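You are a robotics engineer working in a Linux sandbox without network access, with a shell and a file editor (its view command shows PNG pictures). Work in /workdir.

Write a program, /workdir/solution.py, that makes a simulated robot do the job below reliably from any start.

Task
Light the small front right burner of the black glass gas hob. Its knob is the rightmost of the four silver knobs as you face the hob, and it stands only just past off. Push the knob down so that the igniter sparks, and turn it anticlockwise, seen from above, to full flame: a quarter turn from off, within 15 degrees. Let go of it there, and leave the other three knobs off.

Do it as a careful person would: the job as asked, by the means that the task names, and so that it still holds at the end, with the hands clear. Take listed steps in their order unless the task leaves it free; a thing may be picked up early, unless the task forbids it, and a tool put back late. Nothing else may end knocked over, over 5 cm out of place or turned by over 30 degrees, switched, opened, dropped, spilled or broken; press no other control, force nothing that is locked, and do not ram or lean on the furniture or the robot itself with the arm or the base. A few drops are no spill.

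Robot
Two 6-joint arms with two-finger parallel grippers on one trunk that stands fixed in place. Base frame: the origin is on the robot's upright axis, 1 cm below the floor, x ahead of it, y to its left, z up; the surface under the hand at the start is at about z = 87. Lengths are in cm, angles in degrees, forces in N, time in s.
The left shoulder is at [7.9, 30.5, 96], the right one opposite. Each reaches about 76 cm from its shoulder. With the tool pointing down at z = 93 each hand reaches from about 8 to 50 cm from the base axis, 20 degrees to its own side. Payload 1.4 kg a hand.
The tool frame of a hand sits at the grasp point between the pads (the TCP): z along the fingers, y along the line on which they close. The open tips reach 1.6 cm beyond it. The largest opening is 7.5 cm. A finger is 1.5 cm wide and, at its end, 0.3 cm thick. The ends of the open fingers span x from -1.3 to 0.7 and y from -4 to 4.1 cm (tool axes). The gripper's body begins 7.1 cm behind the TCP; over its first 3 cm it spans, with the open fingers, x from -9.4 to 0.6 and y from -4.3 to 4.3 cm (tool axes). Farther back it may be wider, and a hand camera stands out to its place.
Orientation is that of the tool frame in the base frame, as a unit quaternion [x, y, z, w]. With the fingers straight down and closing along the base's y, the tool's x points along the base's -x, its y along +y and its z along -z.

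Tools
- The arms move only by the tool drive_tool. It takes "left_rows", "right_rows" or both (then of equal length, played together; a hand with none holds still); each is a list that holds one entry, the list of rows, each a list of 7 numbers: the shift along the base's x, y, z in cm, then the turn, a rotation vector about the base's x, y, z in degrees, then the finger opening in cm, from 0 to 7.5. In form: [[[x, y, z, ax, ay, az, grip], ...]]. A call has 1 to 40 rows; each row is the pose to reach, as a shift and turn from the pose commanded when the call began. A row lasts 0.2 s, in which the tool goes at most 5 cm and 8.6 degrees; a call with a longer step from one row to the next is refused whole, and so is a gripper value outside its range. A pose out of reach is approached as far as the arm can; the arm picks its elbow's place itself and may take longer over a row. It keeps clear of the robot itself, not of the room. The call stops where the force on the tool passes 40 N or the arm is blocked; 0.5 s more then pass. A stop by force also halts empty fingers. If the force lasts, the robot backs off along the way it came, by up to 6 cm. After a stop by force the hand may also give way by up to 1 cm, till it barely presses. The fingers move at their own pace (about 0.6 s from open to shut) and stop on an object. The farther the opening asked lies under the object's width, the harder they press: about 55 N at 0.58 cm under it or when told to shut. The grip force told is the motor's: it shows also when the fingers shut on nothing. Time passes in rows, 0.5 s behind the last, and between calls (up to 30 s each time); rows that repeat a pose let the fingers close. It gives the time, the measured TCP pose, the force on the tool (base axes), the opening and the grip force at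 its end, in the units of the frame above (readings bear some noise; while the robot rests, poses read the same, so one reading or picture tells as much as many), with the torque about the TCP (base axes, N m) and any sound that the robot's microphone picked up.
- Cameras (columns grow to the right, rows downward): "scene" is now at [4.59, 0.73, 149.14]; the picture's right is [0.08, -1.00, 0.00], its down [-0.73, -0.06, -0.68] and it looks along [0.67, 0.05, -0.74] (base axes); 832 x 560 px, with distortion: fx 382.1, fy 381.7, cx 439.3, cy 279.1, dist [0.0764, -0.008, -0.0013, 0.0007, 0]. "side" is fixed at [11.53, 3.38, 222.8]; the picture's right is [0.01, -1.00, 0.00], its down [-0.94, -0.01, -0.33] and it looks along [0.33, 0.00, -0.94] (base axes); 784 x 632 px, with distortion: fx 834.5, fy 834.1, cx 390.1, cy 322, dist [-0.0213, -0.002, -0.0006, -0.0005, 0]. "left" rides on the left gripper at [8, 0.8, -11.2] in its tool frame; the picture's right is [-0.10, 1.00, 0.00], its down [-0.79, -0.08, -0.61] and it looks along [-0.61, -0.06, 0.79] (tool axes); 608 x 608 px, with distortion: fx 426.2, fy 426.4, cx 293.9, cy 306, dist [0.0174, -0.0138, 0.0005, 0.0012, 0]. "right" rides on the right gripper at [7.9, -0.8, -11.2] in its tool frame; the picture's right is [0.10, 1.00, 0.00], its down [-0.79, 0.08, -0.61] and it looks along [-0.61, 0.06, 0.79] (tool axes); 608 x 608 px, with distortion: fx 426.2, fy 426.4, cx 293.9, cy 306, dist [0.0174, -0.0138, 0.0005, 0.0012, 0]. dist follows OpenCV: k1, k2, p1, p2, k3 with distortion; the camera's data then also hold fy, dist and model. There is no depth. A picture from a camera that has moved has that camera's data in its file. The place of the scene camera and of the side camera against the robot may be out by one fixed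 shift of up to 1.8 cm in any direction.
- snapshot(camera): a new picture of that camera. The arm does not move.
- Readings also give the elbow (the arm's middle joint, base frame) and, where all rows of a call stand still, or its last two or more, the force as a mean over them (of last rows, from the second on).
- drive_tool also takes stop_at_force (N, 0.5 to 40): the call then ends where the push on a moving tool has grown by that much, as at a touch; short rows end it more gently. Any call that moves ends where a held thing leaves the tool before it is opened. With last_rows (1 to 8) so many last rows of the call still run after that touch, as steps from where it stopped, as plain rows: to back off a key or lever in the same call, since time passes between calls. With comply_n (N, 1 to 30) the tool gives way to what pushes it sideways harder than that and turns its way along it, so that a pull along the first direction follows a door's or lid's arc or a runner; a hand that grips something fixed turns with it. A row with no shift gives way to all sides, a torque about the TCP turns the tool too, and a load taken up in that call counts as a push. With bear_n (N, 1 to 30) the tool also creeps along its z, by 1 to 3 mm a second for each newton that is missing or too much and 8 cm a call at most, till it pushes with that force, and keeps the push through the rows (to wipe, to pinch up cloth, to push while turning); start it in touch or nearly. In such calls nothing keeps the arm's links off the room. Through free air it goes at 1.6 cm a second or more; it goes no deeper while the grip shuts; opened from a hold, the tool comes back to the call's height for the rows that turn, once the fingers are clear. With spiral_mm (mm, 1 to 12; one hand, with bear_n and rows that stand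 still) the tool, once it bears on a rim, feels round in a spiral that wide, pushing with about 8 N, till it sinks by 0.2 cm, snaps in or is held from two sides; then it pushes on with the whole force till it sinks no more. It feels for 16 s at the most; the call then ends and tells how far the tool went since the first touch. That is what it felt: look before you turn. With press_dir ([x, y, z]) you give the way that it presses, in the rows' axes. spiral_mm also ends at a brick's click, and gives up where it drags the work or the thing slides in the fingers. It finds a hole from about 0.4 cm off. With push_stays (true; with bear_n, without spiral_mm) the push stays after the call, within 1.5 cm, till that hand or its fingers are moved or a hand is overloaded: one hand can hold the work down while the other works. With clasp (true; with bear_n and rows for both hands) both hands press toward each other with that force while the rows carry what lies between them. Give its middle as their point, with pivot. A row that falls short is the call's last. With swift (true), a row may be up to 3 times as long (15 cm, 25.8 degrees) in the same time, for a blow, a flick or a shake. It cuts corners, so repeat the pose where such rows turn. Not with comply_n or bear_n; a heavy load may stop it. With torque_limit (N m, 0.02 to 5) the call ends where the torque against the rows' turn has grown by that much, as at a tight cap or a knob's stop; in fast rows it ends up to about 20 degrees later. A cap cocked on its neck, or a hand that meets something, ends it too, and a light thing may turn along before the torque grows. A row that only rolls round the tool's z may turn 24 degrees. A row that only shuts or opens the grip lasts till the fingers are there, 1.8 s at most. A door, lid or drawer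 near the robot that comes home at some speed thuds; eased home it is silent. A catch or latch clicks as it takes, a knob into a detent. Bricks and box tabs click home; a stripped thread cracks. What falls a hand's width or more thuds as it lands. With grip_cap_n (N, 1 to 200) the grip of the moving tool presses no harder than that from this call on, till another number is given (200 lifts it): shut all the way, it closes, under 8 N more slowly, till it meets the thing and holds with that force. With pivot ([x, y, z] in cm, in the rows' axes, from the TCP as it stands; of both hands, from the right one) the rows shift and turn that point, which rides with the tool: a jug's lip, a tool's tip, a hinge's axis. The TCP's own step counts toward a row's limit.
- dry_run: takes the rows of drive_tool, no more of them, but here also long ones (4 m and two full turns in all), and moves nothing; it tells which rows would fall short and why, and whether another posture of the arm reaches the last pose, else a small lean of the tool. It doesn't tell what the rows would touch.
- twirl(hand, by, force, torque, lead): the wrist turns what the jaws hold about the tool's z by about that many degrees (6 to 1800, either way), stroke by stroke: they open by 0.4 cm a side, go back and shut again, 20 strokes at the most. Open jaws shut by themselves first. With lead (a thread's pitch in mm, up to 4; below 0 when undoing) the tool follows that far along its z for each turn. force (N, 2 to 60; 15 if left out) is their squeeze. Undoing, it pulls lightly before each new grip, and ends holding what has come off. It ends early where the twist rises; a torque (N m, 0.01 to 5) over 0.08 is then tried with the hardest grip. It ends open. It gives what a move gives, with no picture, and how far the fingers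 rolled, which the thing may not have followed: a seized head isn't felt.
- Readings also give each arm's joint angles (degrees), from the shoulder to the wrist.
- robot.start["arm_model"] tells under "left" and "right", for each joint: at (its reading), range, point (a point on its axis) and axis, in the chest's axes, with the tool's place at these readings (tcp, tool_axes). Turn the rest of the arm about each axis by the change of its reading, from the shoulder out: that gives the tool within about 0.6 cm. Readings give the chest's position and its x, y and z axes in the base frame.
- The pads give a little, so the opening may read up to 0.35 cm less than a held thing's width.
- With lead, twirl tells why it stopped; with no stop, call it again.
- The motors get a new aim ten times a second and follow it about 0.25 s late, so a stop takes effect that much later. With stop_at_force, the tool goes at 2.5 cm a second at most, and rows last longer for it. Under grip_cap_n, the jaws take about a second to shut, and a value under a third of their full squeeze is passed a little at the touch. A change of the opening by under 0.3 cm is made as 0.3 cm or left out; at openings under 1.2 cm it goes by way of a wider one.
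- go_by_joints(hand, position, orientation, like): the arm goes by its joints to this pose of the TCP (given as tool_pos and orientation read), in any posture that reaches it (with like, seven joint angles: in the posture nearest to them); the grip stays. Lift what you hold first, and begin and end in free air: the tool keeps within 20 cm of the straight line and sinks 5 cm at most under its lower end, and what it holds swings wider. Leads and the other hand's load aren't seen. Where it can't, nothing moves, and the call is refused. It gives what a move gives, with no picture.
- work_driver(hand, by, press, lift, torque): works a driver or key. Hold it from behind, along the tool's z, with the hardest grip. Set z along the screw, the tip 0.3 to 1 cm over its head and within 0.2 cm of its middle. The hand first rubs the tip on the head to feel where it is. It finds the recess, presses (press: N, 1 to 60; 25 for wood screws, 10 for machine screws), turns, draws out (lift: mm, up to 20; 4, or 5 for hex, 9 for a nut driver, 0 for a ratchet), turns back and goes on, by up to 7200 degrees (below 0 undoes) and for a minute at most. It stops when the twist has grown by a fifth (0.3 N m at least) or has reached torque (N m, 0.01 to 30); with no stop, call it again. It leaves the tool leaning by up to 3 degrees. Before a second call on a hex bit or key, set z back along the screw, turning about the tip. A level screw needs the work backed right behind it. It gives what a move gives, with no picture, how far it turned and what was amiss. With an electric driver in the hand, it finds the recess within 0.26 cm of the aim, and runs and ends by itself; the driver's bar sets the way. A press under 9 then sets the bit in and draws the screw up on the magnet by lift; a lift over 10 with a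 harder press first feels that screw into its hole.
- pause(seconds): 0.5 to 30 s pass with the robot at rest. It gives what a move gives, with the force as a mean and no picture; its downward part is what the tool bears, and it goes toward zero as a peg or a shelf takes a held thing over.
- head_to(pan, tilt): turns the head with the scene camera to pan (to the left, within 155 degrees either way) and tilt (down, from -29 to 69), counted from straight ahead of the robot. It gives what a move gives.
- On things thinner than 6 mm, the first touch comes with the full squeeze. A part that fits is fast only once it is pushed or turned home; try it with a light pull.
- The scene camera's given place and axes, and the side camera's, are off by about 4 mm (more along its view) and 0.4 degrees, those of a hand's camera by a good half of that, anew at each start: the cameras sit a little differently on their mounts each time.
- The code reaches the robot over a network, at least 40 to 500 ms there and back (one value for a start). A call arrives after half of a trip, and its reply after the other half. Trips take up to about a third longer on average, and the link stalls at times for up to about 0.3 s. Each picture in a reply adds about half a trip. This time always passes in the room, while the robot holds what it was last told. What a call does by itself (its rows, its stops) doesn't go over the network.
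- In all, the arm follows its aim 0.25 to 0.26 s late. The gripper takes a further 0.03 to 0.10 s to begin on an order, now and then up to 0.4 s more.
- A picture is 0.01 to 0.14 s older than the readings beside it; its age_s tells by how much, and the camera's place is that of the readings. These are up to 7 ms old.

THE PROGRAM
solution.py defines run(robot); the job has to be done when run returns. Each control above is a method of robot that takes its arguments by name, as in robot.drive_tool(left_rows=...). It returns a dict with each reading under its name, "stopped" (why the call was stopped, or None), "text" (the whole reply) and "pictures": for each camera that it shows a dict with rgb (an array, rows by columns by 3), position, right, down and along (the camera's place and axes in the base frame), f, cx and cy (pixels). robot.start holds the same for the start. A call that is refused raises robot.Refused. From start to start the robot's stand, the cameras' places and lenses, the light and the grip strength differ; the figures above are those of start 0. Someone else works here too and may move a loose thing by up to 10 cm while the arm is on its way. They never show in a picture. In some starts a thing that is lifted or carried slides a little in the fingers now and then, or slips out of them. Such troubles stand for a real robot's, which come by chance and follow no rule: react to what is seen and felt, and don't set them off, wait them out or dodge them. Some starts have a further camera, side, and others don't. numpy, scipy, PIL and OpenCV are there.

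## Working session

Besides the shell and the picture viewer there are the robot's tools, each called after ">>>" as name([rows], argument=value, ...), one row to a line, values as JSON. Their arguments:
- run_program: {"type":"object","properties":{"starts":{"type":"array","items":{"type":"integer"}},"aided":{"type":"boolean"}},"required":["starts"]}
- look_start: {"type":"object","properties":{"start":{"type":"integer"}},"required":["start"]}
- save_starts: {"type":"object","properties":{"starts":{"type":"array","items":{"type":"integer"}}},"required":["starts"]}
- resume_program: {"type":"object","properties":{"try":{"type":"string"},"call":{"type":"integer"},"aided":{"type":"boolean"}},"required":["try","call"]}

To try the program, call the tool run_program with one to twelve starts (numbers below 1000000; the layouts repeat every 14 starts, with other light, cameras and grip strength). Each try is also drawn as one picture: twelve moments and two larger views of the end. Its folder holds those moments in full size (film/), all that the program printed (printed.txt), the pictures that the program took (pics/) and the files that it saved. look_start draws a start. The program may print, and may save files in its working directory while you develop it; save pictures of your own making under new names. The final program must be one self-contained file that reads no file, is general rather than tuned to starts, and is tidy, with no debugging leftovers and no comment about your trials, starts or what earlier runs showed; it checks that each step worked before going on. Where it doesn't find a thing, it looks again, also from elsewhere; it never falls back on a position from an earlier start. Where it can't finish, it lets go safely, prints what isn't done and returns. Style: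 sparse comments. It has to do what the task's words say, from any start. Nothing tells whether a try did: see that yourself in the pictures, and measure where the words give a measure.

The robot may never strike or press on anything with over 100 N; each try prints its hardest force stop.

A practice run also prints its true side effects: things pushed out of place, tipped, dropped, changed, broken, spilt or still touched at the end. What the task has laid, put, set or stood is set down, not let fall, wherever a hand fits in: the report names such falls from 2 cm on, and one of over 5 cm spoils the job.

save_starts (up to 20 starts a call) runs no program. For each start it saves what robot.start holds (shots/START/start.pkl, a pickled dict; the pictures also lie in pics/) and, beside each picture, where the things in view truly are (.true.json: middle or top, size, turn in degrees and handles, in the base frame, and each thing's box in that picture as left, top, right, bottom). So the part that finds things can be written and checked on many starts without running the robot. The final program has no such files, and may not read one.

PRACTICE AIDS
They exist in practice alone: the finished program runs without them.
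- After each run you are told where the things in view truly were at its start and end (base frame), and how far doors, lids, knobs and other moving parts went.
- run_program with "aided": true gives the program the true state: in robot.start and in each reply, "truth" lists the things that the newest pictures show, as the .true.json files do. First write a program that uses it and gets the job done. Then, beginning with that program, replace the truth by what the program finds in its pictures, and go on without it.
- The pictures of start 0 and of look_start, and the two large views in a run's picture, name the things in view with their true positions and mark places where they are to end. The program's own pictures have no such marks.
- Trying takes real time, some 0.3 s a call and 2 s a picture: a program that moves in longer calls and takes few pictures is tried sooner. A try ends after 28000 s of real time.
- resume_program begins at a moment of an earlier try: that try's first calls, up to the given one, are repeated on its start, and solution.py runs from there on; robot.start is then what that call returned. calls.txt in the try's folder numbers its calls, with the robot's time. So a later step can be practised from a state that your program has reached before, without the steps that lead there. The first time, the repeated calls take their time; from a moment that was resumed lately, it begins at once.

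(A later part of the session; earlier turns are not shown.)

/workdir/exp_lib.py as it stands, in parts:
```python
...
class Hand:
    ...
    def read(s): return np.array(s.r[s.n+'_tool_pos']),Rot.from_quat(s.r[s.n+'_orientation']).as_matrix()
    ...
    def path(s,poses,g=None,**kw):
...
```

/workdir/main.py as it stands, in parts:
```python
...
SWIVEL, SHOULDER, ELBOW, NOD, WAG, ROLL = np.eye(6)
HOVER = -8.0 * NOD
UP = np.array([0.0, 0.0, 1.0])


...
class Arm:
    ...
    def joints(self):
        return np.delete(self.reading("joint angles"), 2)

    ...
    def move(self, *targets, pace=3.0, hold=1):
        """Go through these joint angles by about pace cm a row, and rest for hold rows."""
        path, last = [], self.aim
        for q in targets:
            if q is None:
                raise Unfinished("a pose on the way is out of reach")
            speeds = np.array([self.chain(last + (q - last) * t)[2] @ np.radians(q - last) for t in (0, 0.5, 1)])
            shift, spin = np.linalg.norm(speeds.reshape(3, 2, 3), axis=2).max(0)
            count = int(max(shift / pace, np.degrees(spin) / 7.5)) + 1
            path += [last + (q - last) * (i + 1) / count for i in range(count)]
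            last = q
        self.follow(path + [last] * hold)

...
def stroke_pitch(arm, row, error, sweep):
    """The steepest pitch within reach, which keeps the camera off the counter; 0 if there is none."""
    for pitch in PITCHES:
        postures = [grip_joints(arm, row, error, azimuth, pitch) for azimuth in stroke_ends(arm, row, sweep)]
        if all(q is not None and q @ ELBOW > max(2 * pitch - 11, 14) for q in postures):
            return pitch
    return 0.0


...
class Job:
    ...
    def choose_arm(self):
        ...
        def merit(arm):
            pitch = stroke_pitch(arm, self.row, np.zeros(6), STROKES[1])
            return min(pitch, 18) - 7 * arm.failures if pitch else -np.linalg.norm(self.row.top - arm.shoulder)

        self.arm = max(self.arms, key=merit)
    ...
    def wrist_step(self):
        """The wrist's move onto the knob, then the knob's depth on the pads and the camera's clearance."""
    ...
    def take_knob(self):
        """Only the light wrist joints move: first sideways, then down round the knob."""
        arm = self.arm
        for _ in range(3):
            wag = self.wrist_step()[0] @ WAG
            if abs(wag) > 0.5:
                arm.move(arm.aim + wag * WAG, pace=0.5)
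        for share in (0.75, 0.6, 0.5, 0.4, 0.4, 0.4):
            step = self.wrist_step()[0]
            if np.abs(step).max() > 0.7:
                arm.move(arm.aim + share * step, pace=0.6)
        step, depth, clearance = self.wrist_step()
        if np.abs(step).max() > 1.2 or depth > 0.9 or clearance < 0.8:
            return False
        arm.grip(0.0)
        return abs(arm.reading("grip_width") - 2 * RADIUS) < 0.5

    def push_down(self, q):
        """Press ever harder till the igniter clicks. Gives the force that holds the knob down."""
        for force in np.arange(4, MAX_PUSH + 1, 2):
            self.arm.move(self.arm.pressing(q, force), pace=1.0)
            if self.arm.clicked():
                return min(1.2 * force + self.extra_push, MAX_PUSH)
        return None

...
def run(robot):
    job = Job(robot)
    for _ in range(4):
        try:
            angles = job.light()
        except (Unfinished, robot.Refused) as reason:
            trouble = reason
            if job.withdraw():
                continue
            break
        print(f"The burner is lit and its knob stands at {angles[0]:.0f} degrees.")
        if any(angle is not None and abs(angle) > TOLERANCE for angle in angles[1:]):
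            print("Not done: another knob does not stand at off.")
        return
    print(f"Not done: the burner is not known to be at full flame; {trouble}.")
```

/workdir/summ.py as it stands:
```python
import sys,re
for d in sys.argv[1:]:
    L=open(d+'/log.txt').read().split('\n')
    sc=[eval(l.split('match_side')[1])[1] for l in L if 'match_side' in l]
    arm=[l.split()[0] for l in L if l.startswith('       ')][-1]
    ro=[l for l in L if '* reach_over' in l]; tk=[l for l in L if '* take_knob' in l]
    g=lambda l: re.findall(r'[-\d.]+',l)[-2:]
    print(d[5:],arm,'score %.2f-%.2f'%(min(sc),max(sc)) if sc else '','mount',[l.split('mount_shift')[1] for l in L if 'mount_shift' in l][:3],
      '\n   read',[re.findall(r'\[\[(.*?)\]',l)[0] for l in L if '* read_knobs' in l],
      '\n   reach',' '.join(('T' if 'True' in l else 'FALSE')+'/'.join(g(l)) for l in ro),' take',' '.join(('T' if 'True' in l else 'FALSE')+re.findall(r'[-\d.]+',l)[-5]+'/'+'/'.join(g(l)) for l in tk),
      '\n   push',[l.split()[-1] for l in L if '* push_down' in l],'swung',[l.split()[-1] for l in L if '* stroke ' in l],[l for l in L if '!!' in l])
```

>>> resume_program(try="011_start13", call=87, aided=true)

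```text
start 13: the program crashed; ended at 171 s after 0 calls; force stops 0; side effects: none; picture: runs/014_start13/film.png
truly, at the start (base frame, cm): small burner knob middle [70.7, 1.4, 93.2], turned to 12.0 degrees (shut 0.0, open 180.0); measuring jug middle [42.8, -59.0, 92.6], turned -89.0 degrees; battery drawer middle [70.2, 37.1, 86.9], slid to 0.0 (shut 0.0, open 8.2); wok burner knob top middle [70.3, 19.6, 91.9], slid to -0.0 (shut 0.0, open 0.3); wok burner knob middle [70.3, 19.6, 93.2], turned to 0.0 degrees (shut 0.0, open 180.0); back left burner knob top middle [70.4, 13.5, 91.9], slid to -0.0 (shut 0.0, open 0.3); back left burner knob middle [70.4, 13.5, 93.2], turned to 0.0 degrees (shut 0.0, open 180.0); back right burner knob top middle [70.5, 7.5, 91.9], slid to -0.0 (shut 0.0, open 0.3); back right burner knob middle [70.5, 7.5, 93.2], turned to 0.0 degrees (shut 0.0, open 180.0); large pan support middle [78.9, 36.1, 93.9], turned -90.0 degrees; wok burner crown middle [78.9, 36.1, 93.7], turned -89.0 degrees; ring-shaped outer burner cap middle [78.9, 36.1, 94.3], turned -89.0 degrees; wok burner cap middle [78.9, 36.1, 94.8], turned -89.0 degrees; trivet middle [77.9, -43.7, 86.2], turned -89.0 degrees; left middle cupboard door middle [35.5, 31.0, 48.0], turned to 0.0 degrees (shut 0.0, open 108.0); battery middle [70.5, 57.2, 88.4], turned -99.0 degrees
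truly, at the end (base frame, cm): small burner knob middle [70.7, 1.4, 93.2], turned to 56.3 degrees (shut 0.0, open 180.0); small burner knob top middle [70.7, 1.4, 91.9], slid to -0.0 (shut 0.0, open 0.3); back right burner knob middle [70.5, 7.5, 93.2], turned to 0.0 degrees (shut 0.0, open 180.0); back right burner knob top middle [70.5, 7.5, 91.9], slid to -0.0 (shut 0.0, open 0.3); back left burner knob middle [70.4, 13.5, 93.2], turned to 0.0 degrees (shut 0.0, open 180.0); small burner cap middle [83.1, 8.4, 93.6], turned -89.0 degrees; pan support middle [83.1, 8.4, 93.7], turned -90.0 degrees; back left burner knob top middle [70.4, 13.5, 91.9], slid to -0.0 (shut 0.0, open 0.3); wok burner knob middle [70.3, 19.6, 93.2], turned to 0.0 degrees (shut 0.0, open 180.0); wok burner knob top middle [70.3, 19.6, 91.9], slid to -0.0 (shut 0.0, open 0.3); measuring jug middle [42.8, -59.0, 92.6], turned -89.0 degrees; gas hob middle [91.9, 20.1, 89.2], turned -89.0 degrees; burner cap middle [103.7, 9.1, 93.7], turned -89.0 degrees; pan support middle [103.7, 9.1, 93.7], turned -84.0 degrees; burner crown middle [103.7, 9.1, 93.0], turned -89.0 degrees; wok burner cap middle [78.9, 36.1, 94.8], turned -89.0 degrees
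truly, parts that move: small burner knob turns from 0 (shut) to 180 (open) degrees: 12 at the start, 12 to 56.3 on the way, 56.3 at the end; battery drawer slides from 0 (shut) to 82 (open) mm: 0 at the start, 0 to 0 on the way, 0 at the end; wok burner knob top slides from 0 (shut) to 3 (open) mm: -0 at the start, -0 to -0 on the way, -0 at the end; wok burner knob turns from 0 (shut) to 180 (open) degrees: 0 at the start, 0 to 0 on the way, 0 at the end; back left burner knob top slides from 0 (shut) to 3 (open) mm: -0 at the start, -0 to -0 on the way, -0 at the end; back left burner knob turns from 0 (shut) to 180 (open) degrees: 0 at the start, 0 to 0 on the way, 0 at the end; back right burner knob top slides from 0 (shut) to 3 (open) mm: -0 at the start, -0 to -0 on the way, -0 at the end; back right burner knob turns from 0 (shut) to 180 (open) degrees: 0 at the start, 0 to 0 on the way, 0 at the end
y>", line 203, in _run_module_as_main
  File "<frozen runpy>", line 88, in _run_code
          ~~~~~~~~~~~~~~^^^^^^^^^^^^^^^
  File "<frozen runpy>", line 294, in run_path
  File "<frozen runpy>", line 98, in _run_module_code
  File "<frozen runpy>", line 88, in _run_code
  File "solution.py", line 702, in <module>
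    ST={"arm_model": {"left": {"at": [0.29, 26.61, 0.0, 93.0, 60.55, 90.39, -0.26], "range": [[-148.0, 173.0], [-88.0, 118.0], [0.0, 0.0], [2.0, 175.0], [-88.0, 88.0], [2.0, 178.0], [-118.0, 118.0]], "point": [[6.0, 30.0, -4.09], [8.0, 29.99, 0.0], [8.0, 29.99, 0.0], [19.83, 29.93, 23.6], [44.09, 29.8, 16.71], [48.02, 29.79, 9.3], [44.06, 29.83, 5.78]], "axis": [[0.0, 0.0, -1.0], [0.0051, 1.0, 0.0], [0.0, 0.0, 0.0], [0.0051, 1.0, 0.0], [0.0051, 1.0, 0.0], [1.0, -0.0051, -0.0028], [0.0028, -0.0069, 1.0]], "slides": [false, false, false, false, false, false, false], "tcp": [39.62, 29.96, -7.31], "tool_axes": [[-1.0, 0.0096, 0.0029], [0.0096, 0.9999, 0.0069], [-0.0028, 0.0069, -1.0]]}, "right": {"at": [0.24, 26.68, 0.0, 93.44, 59.61, 89.7, -0.23], "range": [[-148.0, 173.0], [-88.0, 118.0], [0.0, 0.0], [2.0, 175.0], [-88.0, 88.0], [2.0, 178.0], [-118.0, 118.0]], "point": [[6.0, -30.0, -4.09], [8.0, -29.99, 0.0], [8.0, -29.99, 0.0], [19.86, -29.94, 23.59], [44.06, -29.84, 16.48], [48.04, -29.82, 9.1], [44.11, -29.82, 5.55]], "axis": [[0.0, 0.0, 1.0], [-0.0042, 1.0, 0.0], [0.0, 0.0, 0.0], [-0.0042, 1.0, 0.0], [-0.0042, 1.0, 0.0], [-1.0, -0.0042, -0.0046], [0.0046, 0.0053, -1.0]], "slides": [false, false, false, false, false, false, false], "tcp": [39.77, -29.79, -7.57], "tool_axes": [[-1.0, -0.0082, -0.0046], [-0.0082, 1.0, 0.0053], [0.0046, 0.0053, -1.0]]}}, "chest position": [0.0, 0.01, 95.99], "chest axes": [[1.0, 0.0, 0.0], [0.0, 1.0, 0.0], [0.0, 0.0, 1.0]]}
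                                                                                                                                                                                                                                                                                                                                                                                                                                                                                                                                         ^^^^^
NameError: name 'false' is not defined. Did you mean: 'False'?
```

```bash
cd /workdir && sed -i '/^ST=/s/false/False/g' solution.py && python3 -c "import solution"
```

```text
(no output)
```

>>> resume_program(try="011_start13", call=87, aided=true)

```text
start 13: the program ran to its end; ended at 175 s after 2 calls; force stops 0; side effects: none; picture: runs/015_start13/film.png
truly, at the start (base frame, cm): small burner knob middle [70.7, 1.4, 93.2], turned to 12.0 degrees (shut 0.0, open 180.0); measuring jug middle [42.8, -59.0, 92.6], turned -89.0 degrees; battery drawer middle [70.2, 37.1, 86.9], slid to 0.0 (shut 0.0, open 8.2); wok burner knob top middle [70.3, 19.6, 91.9], slid to -0.0 (shut 0.0, open 0.3); wok burner knob middle [70.3, 19.6, 93.2], turned to 0.0 degrees (shut 0.0, open 180.0); back left burner knob top middle [70.4, 13.5, 91.9], slid to -0.0 (shut 0.0, open 0.3); back left burner knob middle [70.4, 13.5, 93.2], turned to 0.0 degrees (shut 0.0, open 180.0); back right burner knob top middle [70.5, 7.5, 91.9], slid to -0.0 (shut 0.0, open 0.3); back right burner knob middle [70.5, 7.5, 93.2], turned to 0.0 degrees (shut 0.0, open 180.0); large pan support middle [78.9, 36.1, 93.9], turned -90.0 degrees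; wok burner crown middle [78.9, 36.1, 93.7], turned -89.0 degrees; ring-shaped outer burner cap middle [78.9, 36.1, 94.3], turned -89.0 degrees; wok burner cap middle [78.9, 36.1, 94.8], turned -89.0 degrees; trivet middle [77.9, -43.7, 86.2], turned -89.0 degrees; left middle cupboard door middle [35.5, 31.0, 48.0], turned to 0.0 degrees (shut 0.0, open 108.0); battery middle [70.5, 57.2, 88.4], turned -99.0 degrees
truly, at the end (base frame, cm): small burner knob middle [70.7, 1.4, 93.2], turned to 56.3 degrees (shut 0.0, open 180.0); small burner knob top middle [70.7, 1.4, 91.9], slid to -0.0 (shut 0.0, open 0.3); back right burner knob middle [70.5, 7.5, 93.2], turned to 0.0 degrees (shut 0.0, open 180.0); back right burner knob top middle [70.5, 7.5, 91.9], slid to -0.0 (shut 0.0, open 0.3); back left burner knob middle [70.4, 13.5, 93.2], turned to 0.0 degrees (shut 0.0, open 180.0); back left burner knob top middle [70.4, 13.5, 91.9], slid to -0.0 (shut 0.0, open 0.3); small burner cap middle [83.1, 8.4, 93.6], turned -89.0 degrees; pan support middle [83.1, 8.4, 93.7], turned -90.0 degrees; wok burner knob middle [70.3, 19.6, 93.2], turned to 0.0 degrees (shut 0.0, open 180.0); wok burner knob top middle [70.3, 19.6, 91.9], slid to -0.0 (shut 0.0, open 0.3); measuring jug middle [42.8, -59.0, 92.6], turned -89.0 degrees; gas hob middle [91.9, 20.1, 89.2], turned -89.0 degrees; burner cap middle [103.7, 9.1, 93.7], turned -89.0 degrees; pan support middle [103.7, 9.1, 93.7], turned -84.0 degrees; burner crown middle [103.7, 9.1, 93.0], turned -89.0 degrees; wok burner cap middle [78.9, 36.1, 94.8], turned -89.0 degrees
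truly, parts that move: small burner knob turns from 0 (shut) to 180 (open) degrees: 12 at the start, 12 to 56.3 on the way, 56.3 at the end; battery drawer slides from 0 (shut) to 82 (open) mm: 0 at the start, 0 to 0 on the way, 0 at the end; wok burner knob top slides from 0 (shut) to 3 (open) mm: -0 at the start, -0 to -0 on the way, -0 at the end; wok burner knob turns from 0 (shut) to 180 (open) degrees: 0 at the start, 0 to 0 on the way, 0 at the end; back left burner knob top slides from 0 (shut) to 3 (open) mm: -0 at the start, -0 to -0 on the way, -0 at the end; back left burner knob turns from 0 (shut) to 180 (open) degrees: 0 at the start, 0 to 0 on the way, 0 at the end; back right burner knob top slides from 0 (shut) to 3 (open) mm: -0 at the start, -0 to -0 on the way, -0 at the end; back right burner knob turns from 0 (shut) to 180 (open) degrees: 0 at the start, 0 to 0 on the way, 0 at the end
straight [72.25, 0.65, 98.56] [ 31.5  78.7  10.5  14.1 129.2  16.3] [ 31.4  77.4  13.1  11.6 129.4  15.7] None []
jerk [71.21, 1.3, 103.54] [ 31.5  74.6   7.7  20.2 129.3  16.9] [ 31.4  58.4  33.1   1.6 129.4  15.7] None []
```

```bash
cd /workdir && python3 - <<'E'
s=open('main.py').read()
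def rep(a,b):
    global s
    assert s.count(a)==1,a
    s=s.replace(a,b)
rep("HOVER = -8.0 * NOD\n","HOVER = -8.0 * NOD\nLEAST_BEND = 22.0  # a straighter elbow may pass its dead centre and lock\n")
rep("max(2 * pitch - 11, 14)","max(2 * pitch - 9, LEAST_BEND + 4)")
rep("""            if q is None:
                break
            path.append(q)""","""            if q is None or q @ ELBOW < LEAST_BEND:
                break
            path.append(q)""")
rep("""            return min(pitch, 18) - 7 * arm.failures if pitch else -np.linalg.norm(self.row.top - arm.shoulder)
""","""            if not pitch:
                return -np.linalg.norm(self.row.top - arm.shoulder)
            return min(pitch, 12 + pitch / 3) + 2 * (arm.side == "right") - 2 * arm.failures
""")
rep("""        for share in (0.75, 0.6, 0.5, 0.4, 0.4, 0.4):
            step = self.wrist_step()[0]
            if np.abs(step).max() > 0.7:
                arm.move(arm.aim + share * step, pace=0.6)
""","""        for share, slack in zip(np.geomspace(0.75, 0.25, 8), np.linspace(0.6, 1.2, 8)):
            step = self.wrist_step()[0]
            if np.abs(step).max() > slack:
                arm.move(arm.aim + share * step, pace=0.6, hold=3)
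""")
rep("depth > 0.9 or clearance < 0.8:","depth > 0.9 or clearance < 0.8 or arm.joints() @ ELBOW < LEAST_BEND:")
rep("    for _ in range(4):\n        try:","    for _ in range(5):\n        try:")
open('main.py','w').write(s)
E
cat > fault.py <<'E'

# ---- fault injection (development only)
_run=run
def run(robot):
    k=[t for t in robot.start['truth'] if t['name']=='small burner knob'][0]
    k=np.array(k.get('middle',k.get('centre')))[:2]
    near=lambda x,y: np.hypot(k[0]-x,k[1]-y)<.12
    pd=Job.push_down; n=[0]
    if near(71.2,-5.1):                        # push in the last stroke only
        def f(self,q):
            n[0]+=1; return pd(self,q) if n[0]>=3 else 0.0
        Job.push_down=f
    if near(70.5,-0.3):                        # short strokes, the second unpushed
        globals()['STROKES']=(21.,21.,16.5)
        def f(self,q):
            n[0]+=1; return pd(self,q) if n[0]!=2 else 0.0
        Job.push_down=f
    _run(robot)
E
cat main.py dbg.py fault.py > solution.py
```

```text
(no output)
```

>>> run_program(starts=[11,12,17], aided=true)

```text
start 11: the program ran to its end; ended at 127 s after 73 calls; force stops 0; side effects: the machine was left at fault (unsafe hob); picture: runs/016_start11/film.png
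truly, at the start (base frame, cm): small burner knob middle [71.2, -5.1, 93.3], turned to 12.0 degrees (shut 0.0, open 180.0); battery drawer middle [74.2, 30.5, 87.0], slid to 0.0 (shut 0.0, open 8.2); wok burner knob top middle [72.5, 13.1, 92.0], slid to -0.0 (shut 0.0, open 0.3); wok burner knob middle [72.5, 13.1, 93.3], turned to 0.0 degrees (shut 0.0, open 180.0); trivet middle [73.9, -50.6, 86.3], turned -94.0 degrees; back left burner knob top middle [72.1, 7.1, 92.0], slid to -0.0 (shut 0.0, open 0.3); back left burner knob middle [72.1, 7.1, 93.3], turned to 0.0 degrees (shut 0.0, open 180.0); small burner knob top middle [71.2, -5.1, 92.0], slid to -0.0 (shut 0.0, open 0.3); left middle cupboard door middle [39.0, 27.9, 48.1], turned to 0.0 degrees (shut 0.0, open 108.0); battery middle [76.4, 50.5, 88.5], turned -104.0 degrees; left right cupboard door middle [33.9, -41.2, 48.1], turned to 0.0 degrees (shut 0.0, open 108.0); back right burner knob top middle [71.6, 1.0, 92.0], slid to -0.0 (shut 0.0, open 0.3); large pan support middle [82.7, 28.7, 94.0], turned -95.0 degrees; wok burner crown middle [82.7, 28.7, 93.8], turned -94.0 degrees; back right burner knob middle [71.6, 1.0, 93.3], turned to 0.0 degrees (shut 0.0, open 180.0); ring-shaped outer burner cap middle [82.7, 28.7, 94.4], turned -94.0 degrees
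truly, at the end (base frame, cm): small burner knob middle [71.2, -5.1, 93.3], turned to 90.0 degrees (shut 0.0, open 180.0); small burner knob top middle [71.2, -5.1, 92.0], slid to -0.0 (shut 0.0, open 0.3); back right burner knob middle [71.6, 1.0, 93.3], turned to 0.0 degrees (shut 0.0, open 180.0); back right burner knob top middle [71.6, 1.0, 92.0], slid to -0.0 (shut 0.0, open 0.3); back left burner knob middle [72.1, 7.1, 93.3], turned to 0.0 degrees (shut 0.0, open 180.0); back left burner knob top middle [72.1, 7.1, 92.0], slid to -0.0 (shut 0.0, open 0.3); battery drawer middle [74.2, 30.5, 87.0], slid to 0.0 (shut 0.0, open 8.2); wok burner knob middle [72.5, 13.1, 93.3], turned to 0.0 degrees (shut 0.0, open 180.0); wok burner knob top middle [72.5, 13.1, 92.0], slid to -0.0 (shut 0.0, open 0.3); small burner cap middle [84.2, 0.7, 93.8], turned -94.0 degrees; pan support middle [84.2, 0.7, 93.8], turned -95.0 degrees; small burner crown middle [84.2, 0.7, 93.1], turned -94.0 degrees; trivet middle [73.9, -50.6, 86.3], turned -94.0 degrees; battery middle [76.4, 50.5, 88.5], turned -104.0 degrees; wok burner cap middle [82.7, 28.7, 94.9], turned -94.0 degrees; ring-shaped outer burner cap middle [82.7, 28.7, 94.4], turned -94.0 degrees
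truly, parts that move: small burner knob turns from 0 (shut) to 180 (open) degrees: 12 at the start, 12 to 90 on the way, 90 at the end; battery drawer slides from 0 (shut) to 82 (open) mm: 0 at the start, 0 to 0 on the way, 0 at the end; wok burner knob top slides from 0 (shut) to 3 (open) mm: -0 at the start, -0 to -0 on the way, -0 at the end; wok burner knob turns from 0 (shut) to 180 (open) degrees: 0 at the start, 0 to 0 on the way, 0 at the end; back left burner knob top slides from 0 (shut) to 3 (open) mm: -0 at the start, -0 to -0 on the way, -0 at the end; back left burner knob turns from 0 (shut) to 180 (open) degrees: 0 at the start, 0 to 0 on the way, 0 at the end; small burner knob top slides from 0 (shut) to 3 (open) mm: -0 at the start, -0 to 3 on the way, -0 at the end; left middle cupboard door turns from 0 (shut) to 108 (open) degrees: 0 at the start, 0 to 0 on the way, 0 at the end
The burner is lit and its knob stands at 89 degrees.

start 12: the program ran to its end; ended at 171 s after 100 calls; force stops 0; side effects: none; picture: runs/016_start12/film.png
truly, at the start (base frame, cm): small burner knob middle [70.5, -0.3, 93.1], turned to 12.0 degrees (shut 0.0, open 180.0); measuring jug middle [41.0, -60.0, 92.5], turned -90.0 degrees; battery drawer middle [70.9, 35.4, 86.9], slid to 0.0 (shut 0.0, open 8.2); wok burner knob top middle [70.5, 17.9, 91.8], slid to -0.0 (shut 0.0, open 0.3); wok burner knob middle [70.5, 17.9, 93.1], turned to 0.0 degrees (shut 0.0, open 180.0); back left burner knob top middle [70.5, 11.8, 91.8], slid to -0.0 (shut 0.0, open 0.3); back left burner knob middle [70.5, 11.8, 93.1], turned to 0.0 degrees (shut 0.0, open 180.0); back right burner knob top middle [70.5, 5.7, 91.8], slid to -0.0 (shut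 0.0, open 0.3); back right burner knob middle [70.5, 5.7, 93.1], turned to 0.0 degrees (shut 0.0, open 180.0); trivet middle [76.5, -45.6, 86.1], turned -90.0 degrees; large pan support middle [79.5, 34.1, 93.8], turned -91.0 degrees; wok burner crown middle [79.5, 34.1, 93.7], turned -90.0 degrees; ring-shaped outer burner cap middle [79.5, 34.1, 94.2], turned -90.0 degrees; wok burner cap middle [79.5, 34.1, 94.7], turned -90.0 degrees; left middle cupboard door middle [36.0, 30.2, 48.0], turned to 0.0 degrees (shut 0.0, open 108.0); left right cupboard door middle [35.9, -39.1, 48.0], turned to 0.0 degrees (shut 0.0, open 108.0)
truly, at the end (base frame, cm): small burner knob middle [70.5, -0.3, 93.1], turned to 90.2 degrees (shut 0.0, open 180.0); small burner knob top middle [70.5, -0.3, 91.8], slid to -0.0 (shut 0.0, open 0.3); back right burner knob middle [70.5, 5.7, 93.1], turned to 0.0 degrees (shut 0.0, open 180.0); back right burner knob top middle [70.5, 5.7, 91.8], slid to -0.0 (shut 0.0, open 0.3); wok burner knob middle [70.5, 17.9, 93.1], turned to 0.0 degrees (shut 0.0, open 180.0); battery drawer middle [70.9, 35.4, 86.9], slid to 0.0 (shut 0.0, open 8.2); wok burner knob top middle [70.5, 17.9, 91.8], slid to -0.0 (shut 0.0, open 0.3); back left burner knob middle [70.5, 11.8, 93.1], turned to 0.0 degrees (shut 0.0, open 180.0); back left burner knob top middle [70.5, 11.8, 91.8], slid to -0.0 (shut 0.0, open 0.3); wok burner cap middle [79.5, 34.1, 94.7], turned -90.0 degrees; ring-shaped outer burner cap middle [79.5, 34.1, 94.2], turned -90.0 degrees; wok burner crown middle [79.5, 34.1, 93.7], turned -90.0 degrees; large pan support middle [79.5, 34.1, 93.8], turned -91.0 degrees; small burner cap middle [83.1, 6.4, 93.5], turned -90.0 degrees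; trivet middle [76.5, -45.6, 86.1], turned -90.0 degrees; pan support middle [83.1, 6.4, 93.6], turned -91.0 degrees
truly, parts that move: small burner knob turns from 0 (shut) to 180 (open) degrees: 12 at the start, 11.7 to 90.3 on the way, 90.2 at the end; battery drawer slides from 0 (shut) to 82 (open) mm: 0 at the start, 0 to 0 on the way, 0 at the end; wok burner knob top slides from 0 (shut) to 3 (open) mm: -0 at the start, -0 to -0 on the way, -0 at the end; wok burner knob turns from 0 (shut) to 180 (open) degrees: 0 at the start, 0 to 0 on the way, 0 at the end; back left burner knob top slides from 0 (shut) to 3 (open) mm: -0 at the start, -0 to -0 on the way, -0 at the end; back left burner knob turns from 0 (shut) to 180 (open) degrees: 0 at the start, 0 to 0 on the way, 0 at the end; back right burner knob top slides from 0 (shut) to 3 (open) mm: -0 at the start, -0 to -0 on the way, -0 at the end; back right burner knob turns from 0 (shut) to 180 (open) degrees: 0 at the start, 0 to 0 on the way, 0 at the end
The burner is lit and its knob stands at 89 degrees.

start 17: the program ran to its end; ended at 149 s after 77 calls; force stops 0; side effects: none; picture: runs/016_start17/film.png
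truly, at the start (base frame, cm): small burner knob middle [74.8, -2.0, 94.9], turned to 12.0 degrees (shut 0.0, open 180.0); left middle cupboard door middle [36.9, 24.1, 49.7], turned to 0.0 degrees (shut 0.0, open 108.0); battery drawer middle [70.9, 33.5, 88.6], slid to 0.0 (shut 0.0, open 8.2); measuring jug middle [52.9, -64.8, 94.2], turned -83.0 degrees; left right cupboard door middle [45.3, -44.7, 49.7], turned to 0.0 degrees (shut 0.0, open 108.0); wok burner knob top middle [72.6, 16.2, 93.6], slid to -0.0 (shut 0.0, open 0.3); wok burner knob middle [72.6, 16.2, 94.9], turned to 0.0 degrees (shut 0.0, open 180.0); right middle cupboard door middle [41.1, -10.1, 49.7], turned to 0.0 degrees (shut 0.0, open 108.0)
truly, at the end (base frame, cm): small burner knob middle [74.8, -2.0, 94.9], turned to 89.9 degrees (shut 0.0, open 180.0); small burner knob top middle [74.8, -2.0, 93.6], slid to -0.0 (shut 0.0, open 0.3); back right burner knob middle [74.1, 4.1, 94.9], turned to 0.0 degrees (shut 0.0, open 180.0); back right burner knob top middle [74.1, 4.1, 93.6], slid to -0.0 (shut 0.0, open 0.3); back left burner knob middle [73.4, 10.1, 94.9], turned to 0.0 degrees (shut 0.0, open 180.0); back left burner knob top middle [73.4, 10.1, 93.6], slid to -0.0 (shut 0.0, open 0.3); battery drawer middle [70.9, 33.6, 88.6], slid to 0.0 (shut 0.0, open 8.2); wok burner knob middle [72.6, 16.2, 94.9], turned to 0.0 degrees (shut 0.0, open 180.0); wok burner knob top middle [72.6, 16.2, 93.6], slid to -0.0 (shut 0.0, open 0.3); small burner cap middle [86.5, 6.3, 95.3], turned -83.0 degrees; pan support middle [86.5, 6.3, 95.4], turned -84.0 degrees; small burner crown middle [86.5, 6.3, 94.6], turned -83.0 degrees
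truly, parts that move: small burner knob turns from 0 (shut) to 180 (open) degrees: 12 at the start, 11.9 to 89.9 on the way, 89.9 at the end; left middle cupboard door turns from 0 (shut) to 108 (open) degrees: 0 at the start, 0 to 0 on the way, 0 at the end; battery drawer slides from 0 (shut) to 82 (open) mm: 0 at the start, 0 to 0 on the way, 0 at the end; left right cupboard door turns from 0 (shut) to 108 (open) degrees: 0 at the start, 0 to 0 on the way, 0 at the end; wok burner knob top slides from 0 (shut) to 3 (open) mm: -0 at the start, -0 to -0 on the way, -0 at the end; wok burner knob turns from 0 (shut) to 180 (open) degrees: 0 at the start, 0 to 0 on the way, 0 at the end; right middle cupboard door turns from 0 (shut) to 108 (open) degrees: 0 at the start, 0 to 0 on the way, 0 at the end; small burner knob top slides from 0 (shut) to 3 (open) mm: -0 at the start, -0 to 3 on the way, -0 at the end
The burner is lit and its knob stands at 88 degrees.
```

```bash
cd /workdir && sed -i 's/np.arange(4, MAX_PUSH + 1, 2)/np.arange(6, MAX_PUSH + 1, 2)/' main.py && cat > fault.py <<'E'

# ---- fault injection (development only)
_run=run
def run(robot):
    k=[t for t in robot.start['truth'] if t['name']=='small burner knob'][0]
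    k=np.array(k.get('middle',k.get('centre')))[:2]
    if np.hypot(k[0]-70.7,k[1]-1.4)<.12:
        class R:
            def __getattr__(s,a): return getattr(robot,a)
            done=False
            def drive_tool(s,**k):
                rows=list(k.values())[0][0]
                if not s.done and rows[0][6]==0 and abs(rows[-1][5])>15:
                    s.done=True; k['stop_at_force']=4
                return robot.drive_tool(**k)
        return _run(R())
    _run(robot)
E
cat main.py dbg.py fault.py > solution.py
cat >> summ.py <<'E'
    el=[float(re.search(r' q \[(.*?)\]',l).group(1).split()[2]) for l in L if ' q [' in l]
    F=[sum(float(x)**2 for x in re.search(r' F \[(.*?)\]',l).group(1).split())**.5 for l in L if ' F [' in l]
    print('   min elbow',min(el),'max F %.0f'%max(F))
E
```

```text
(no output)
```

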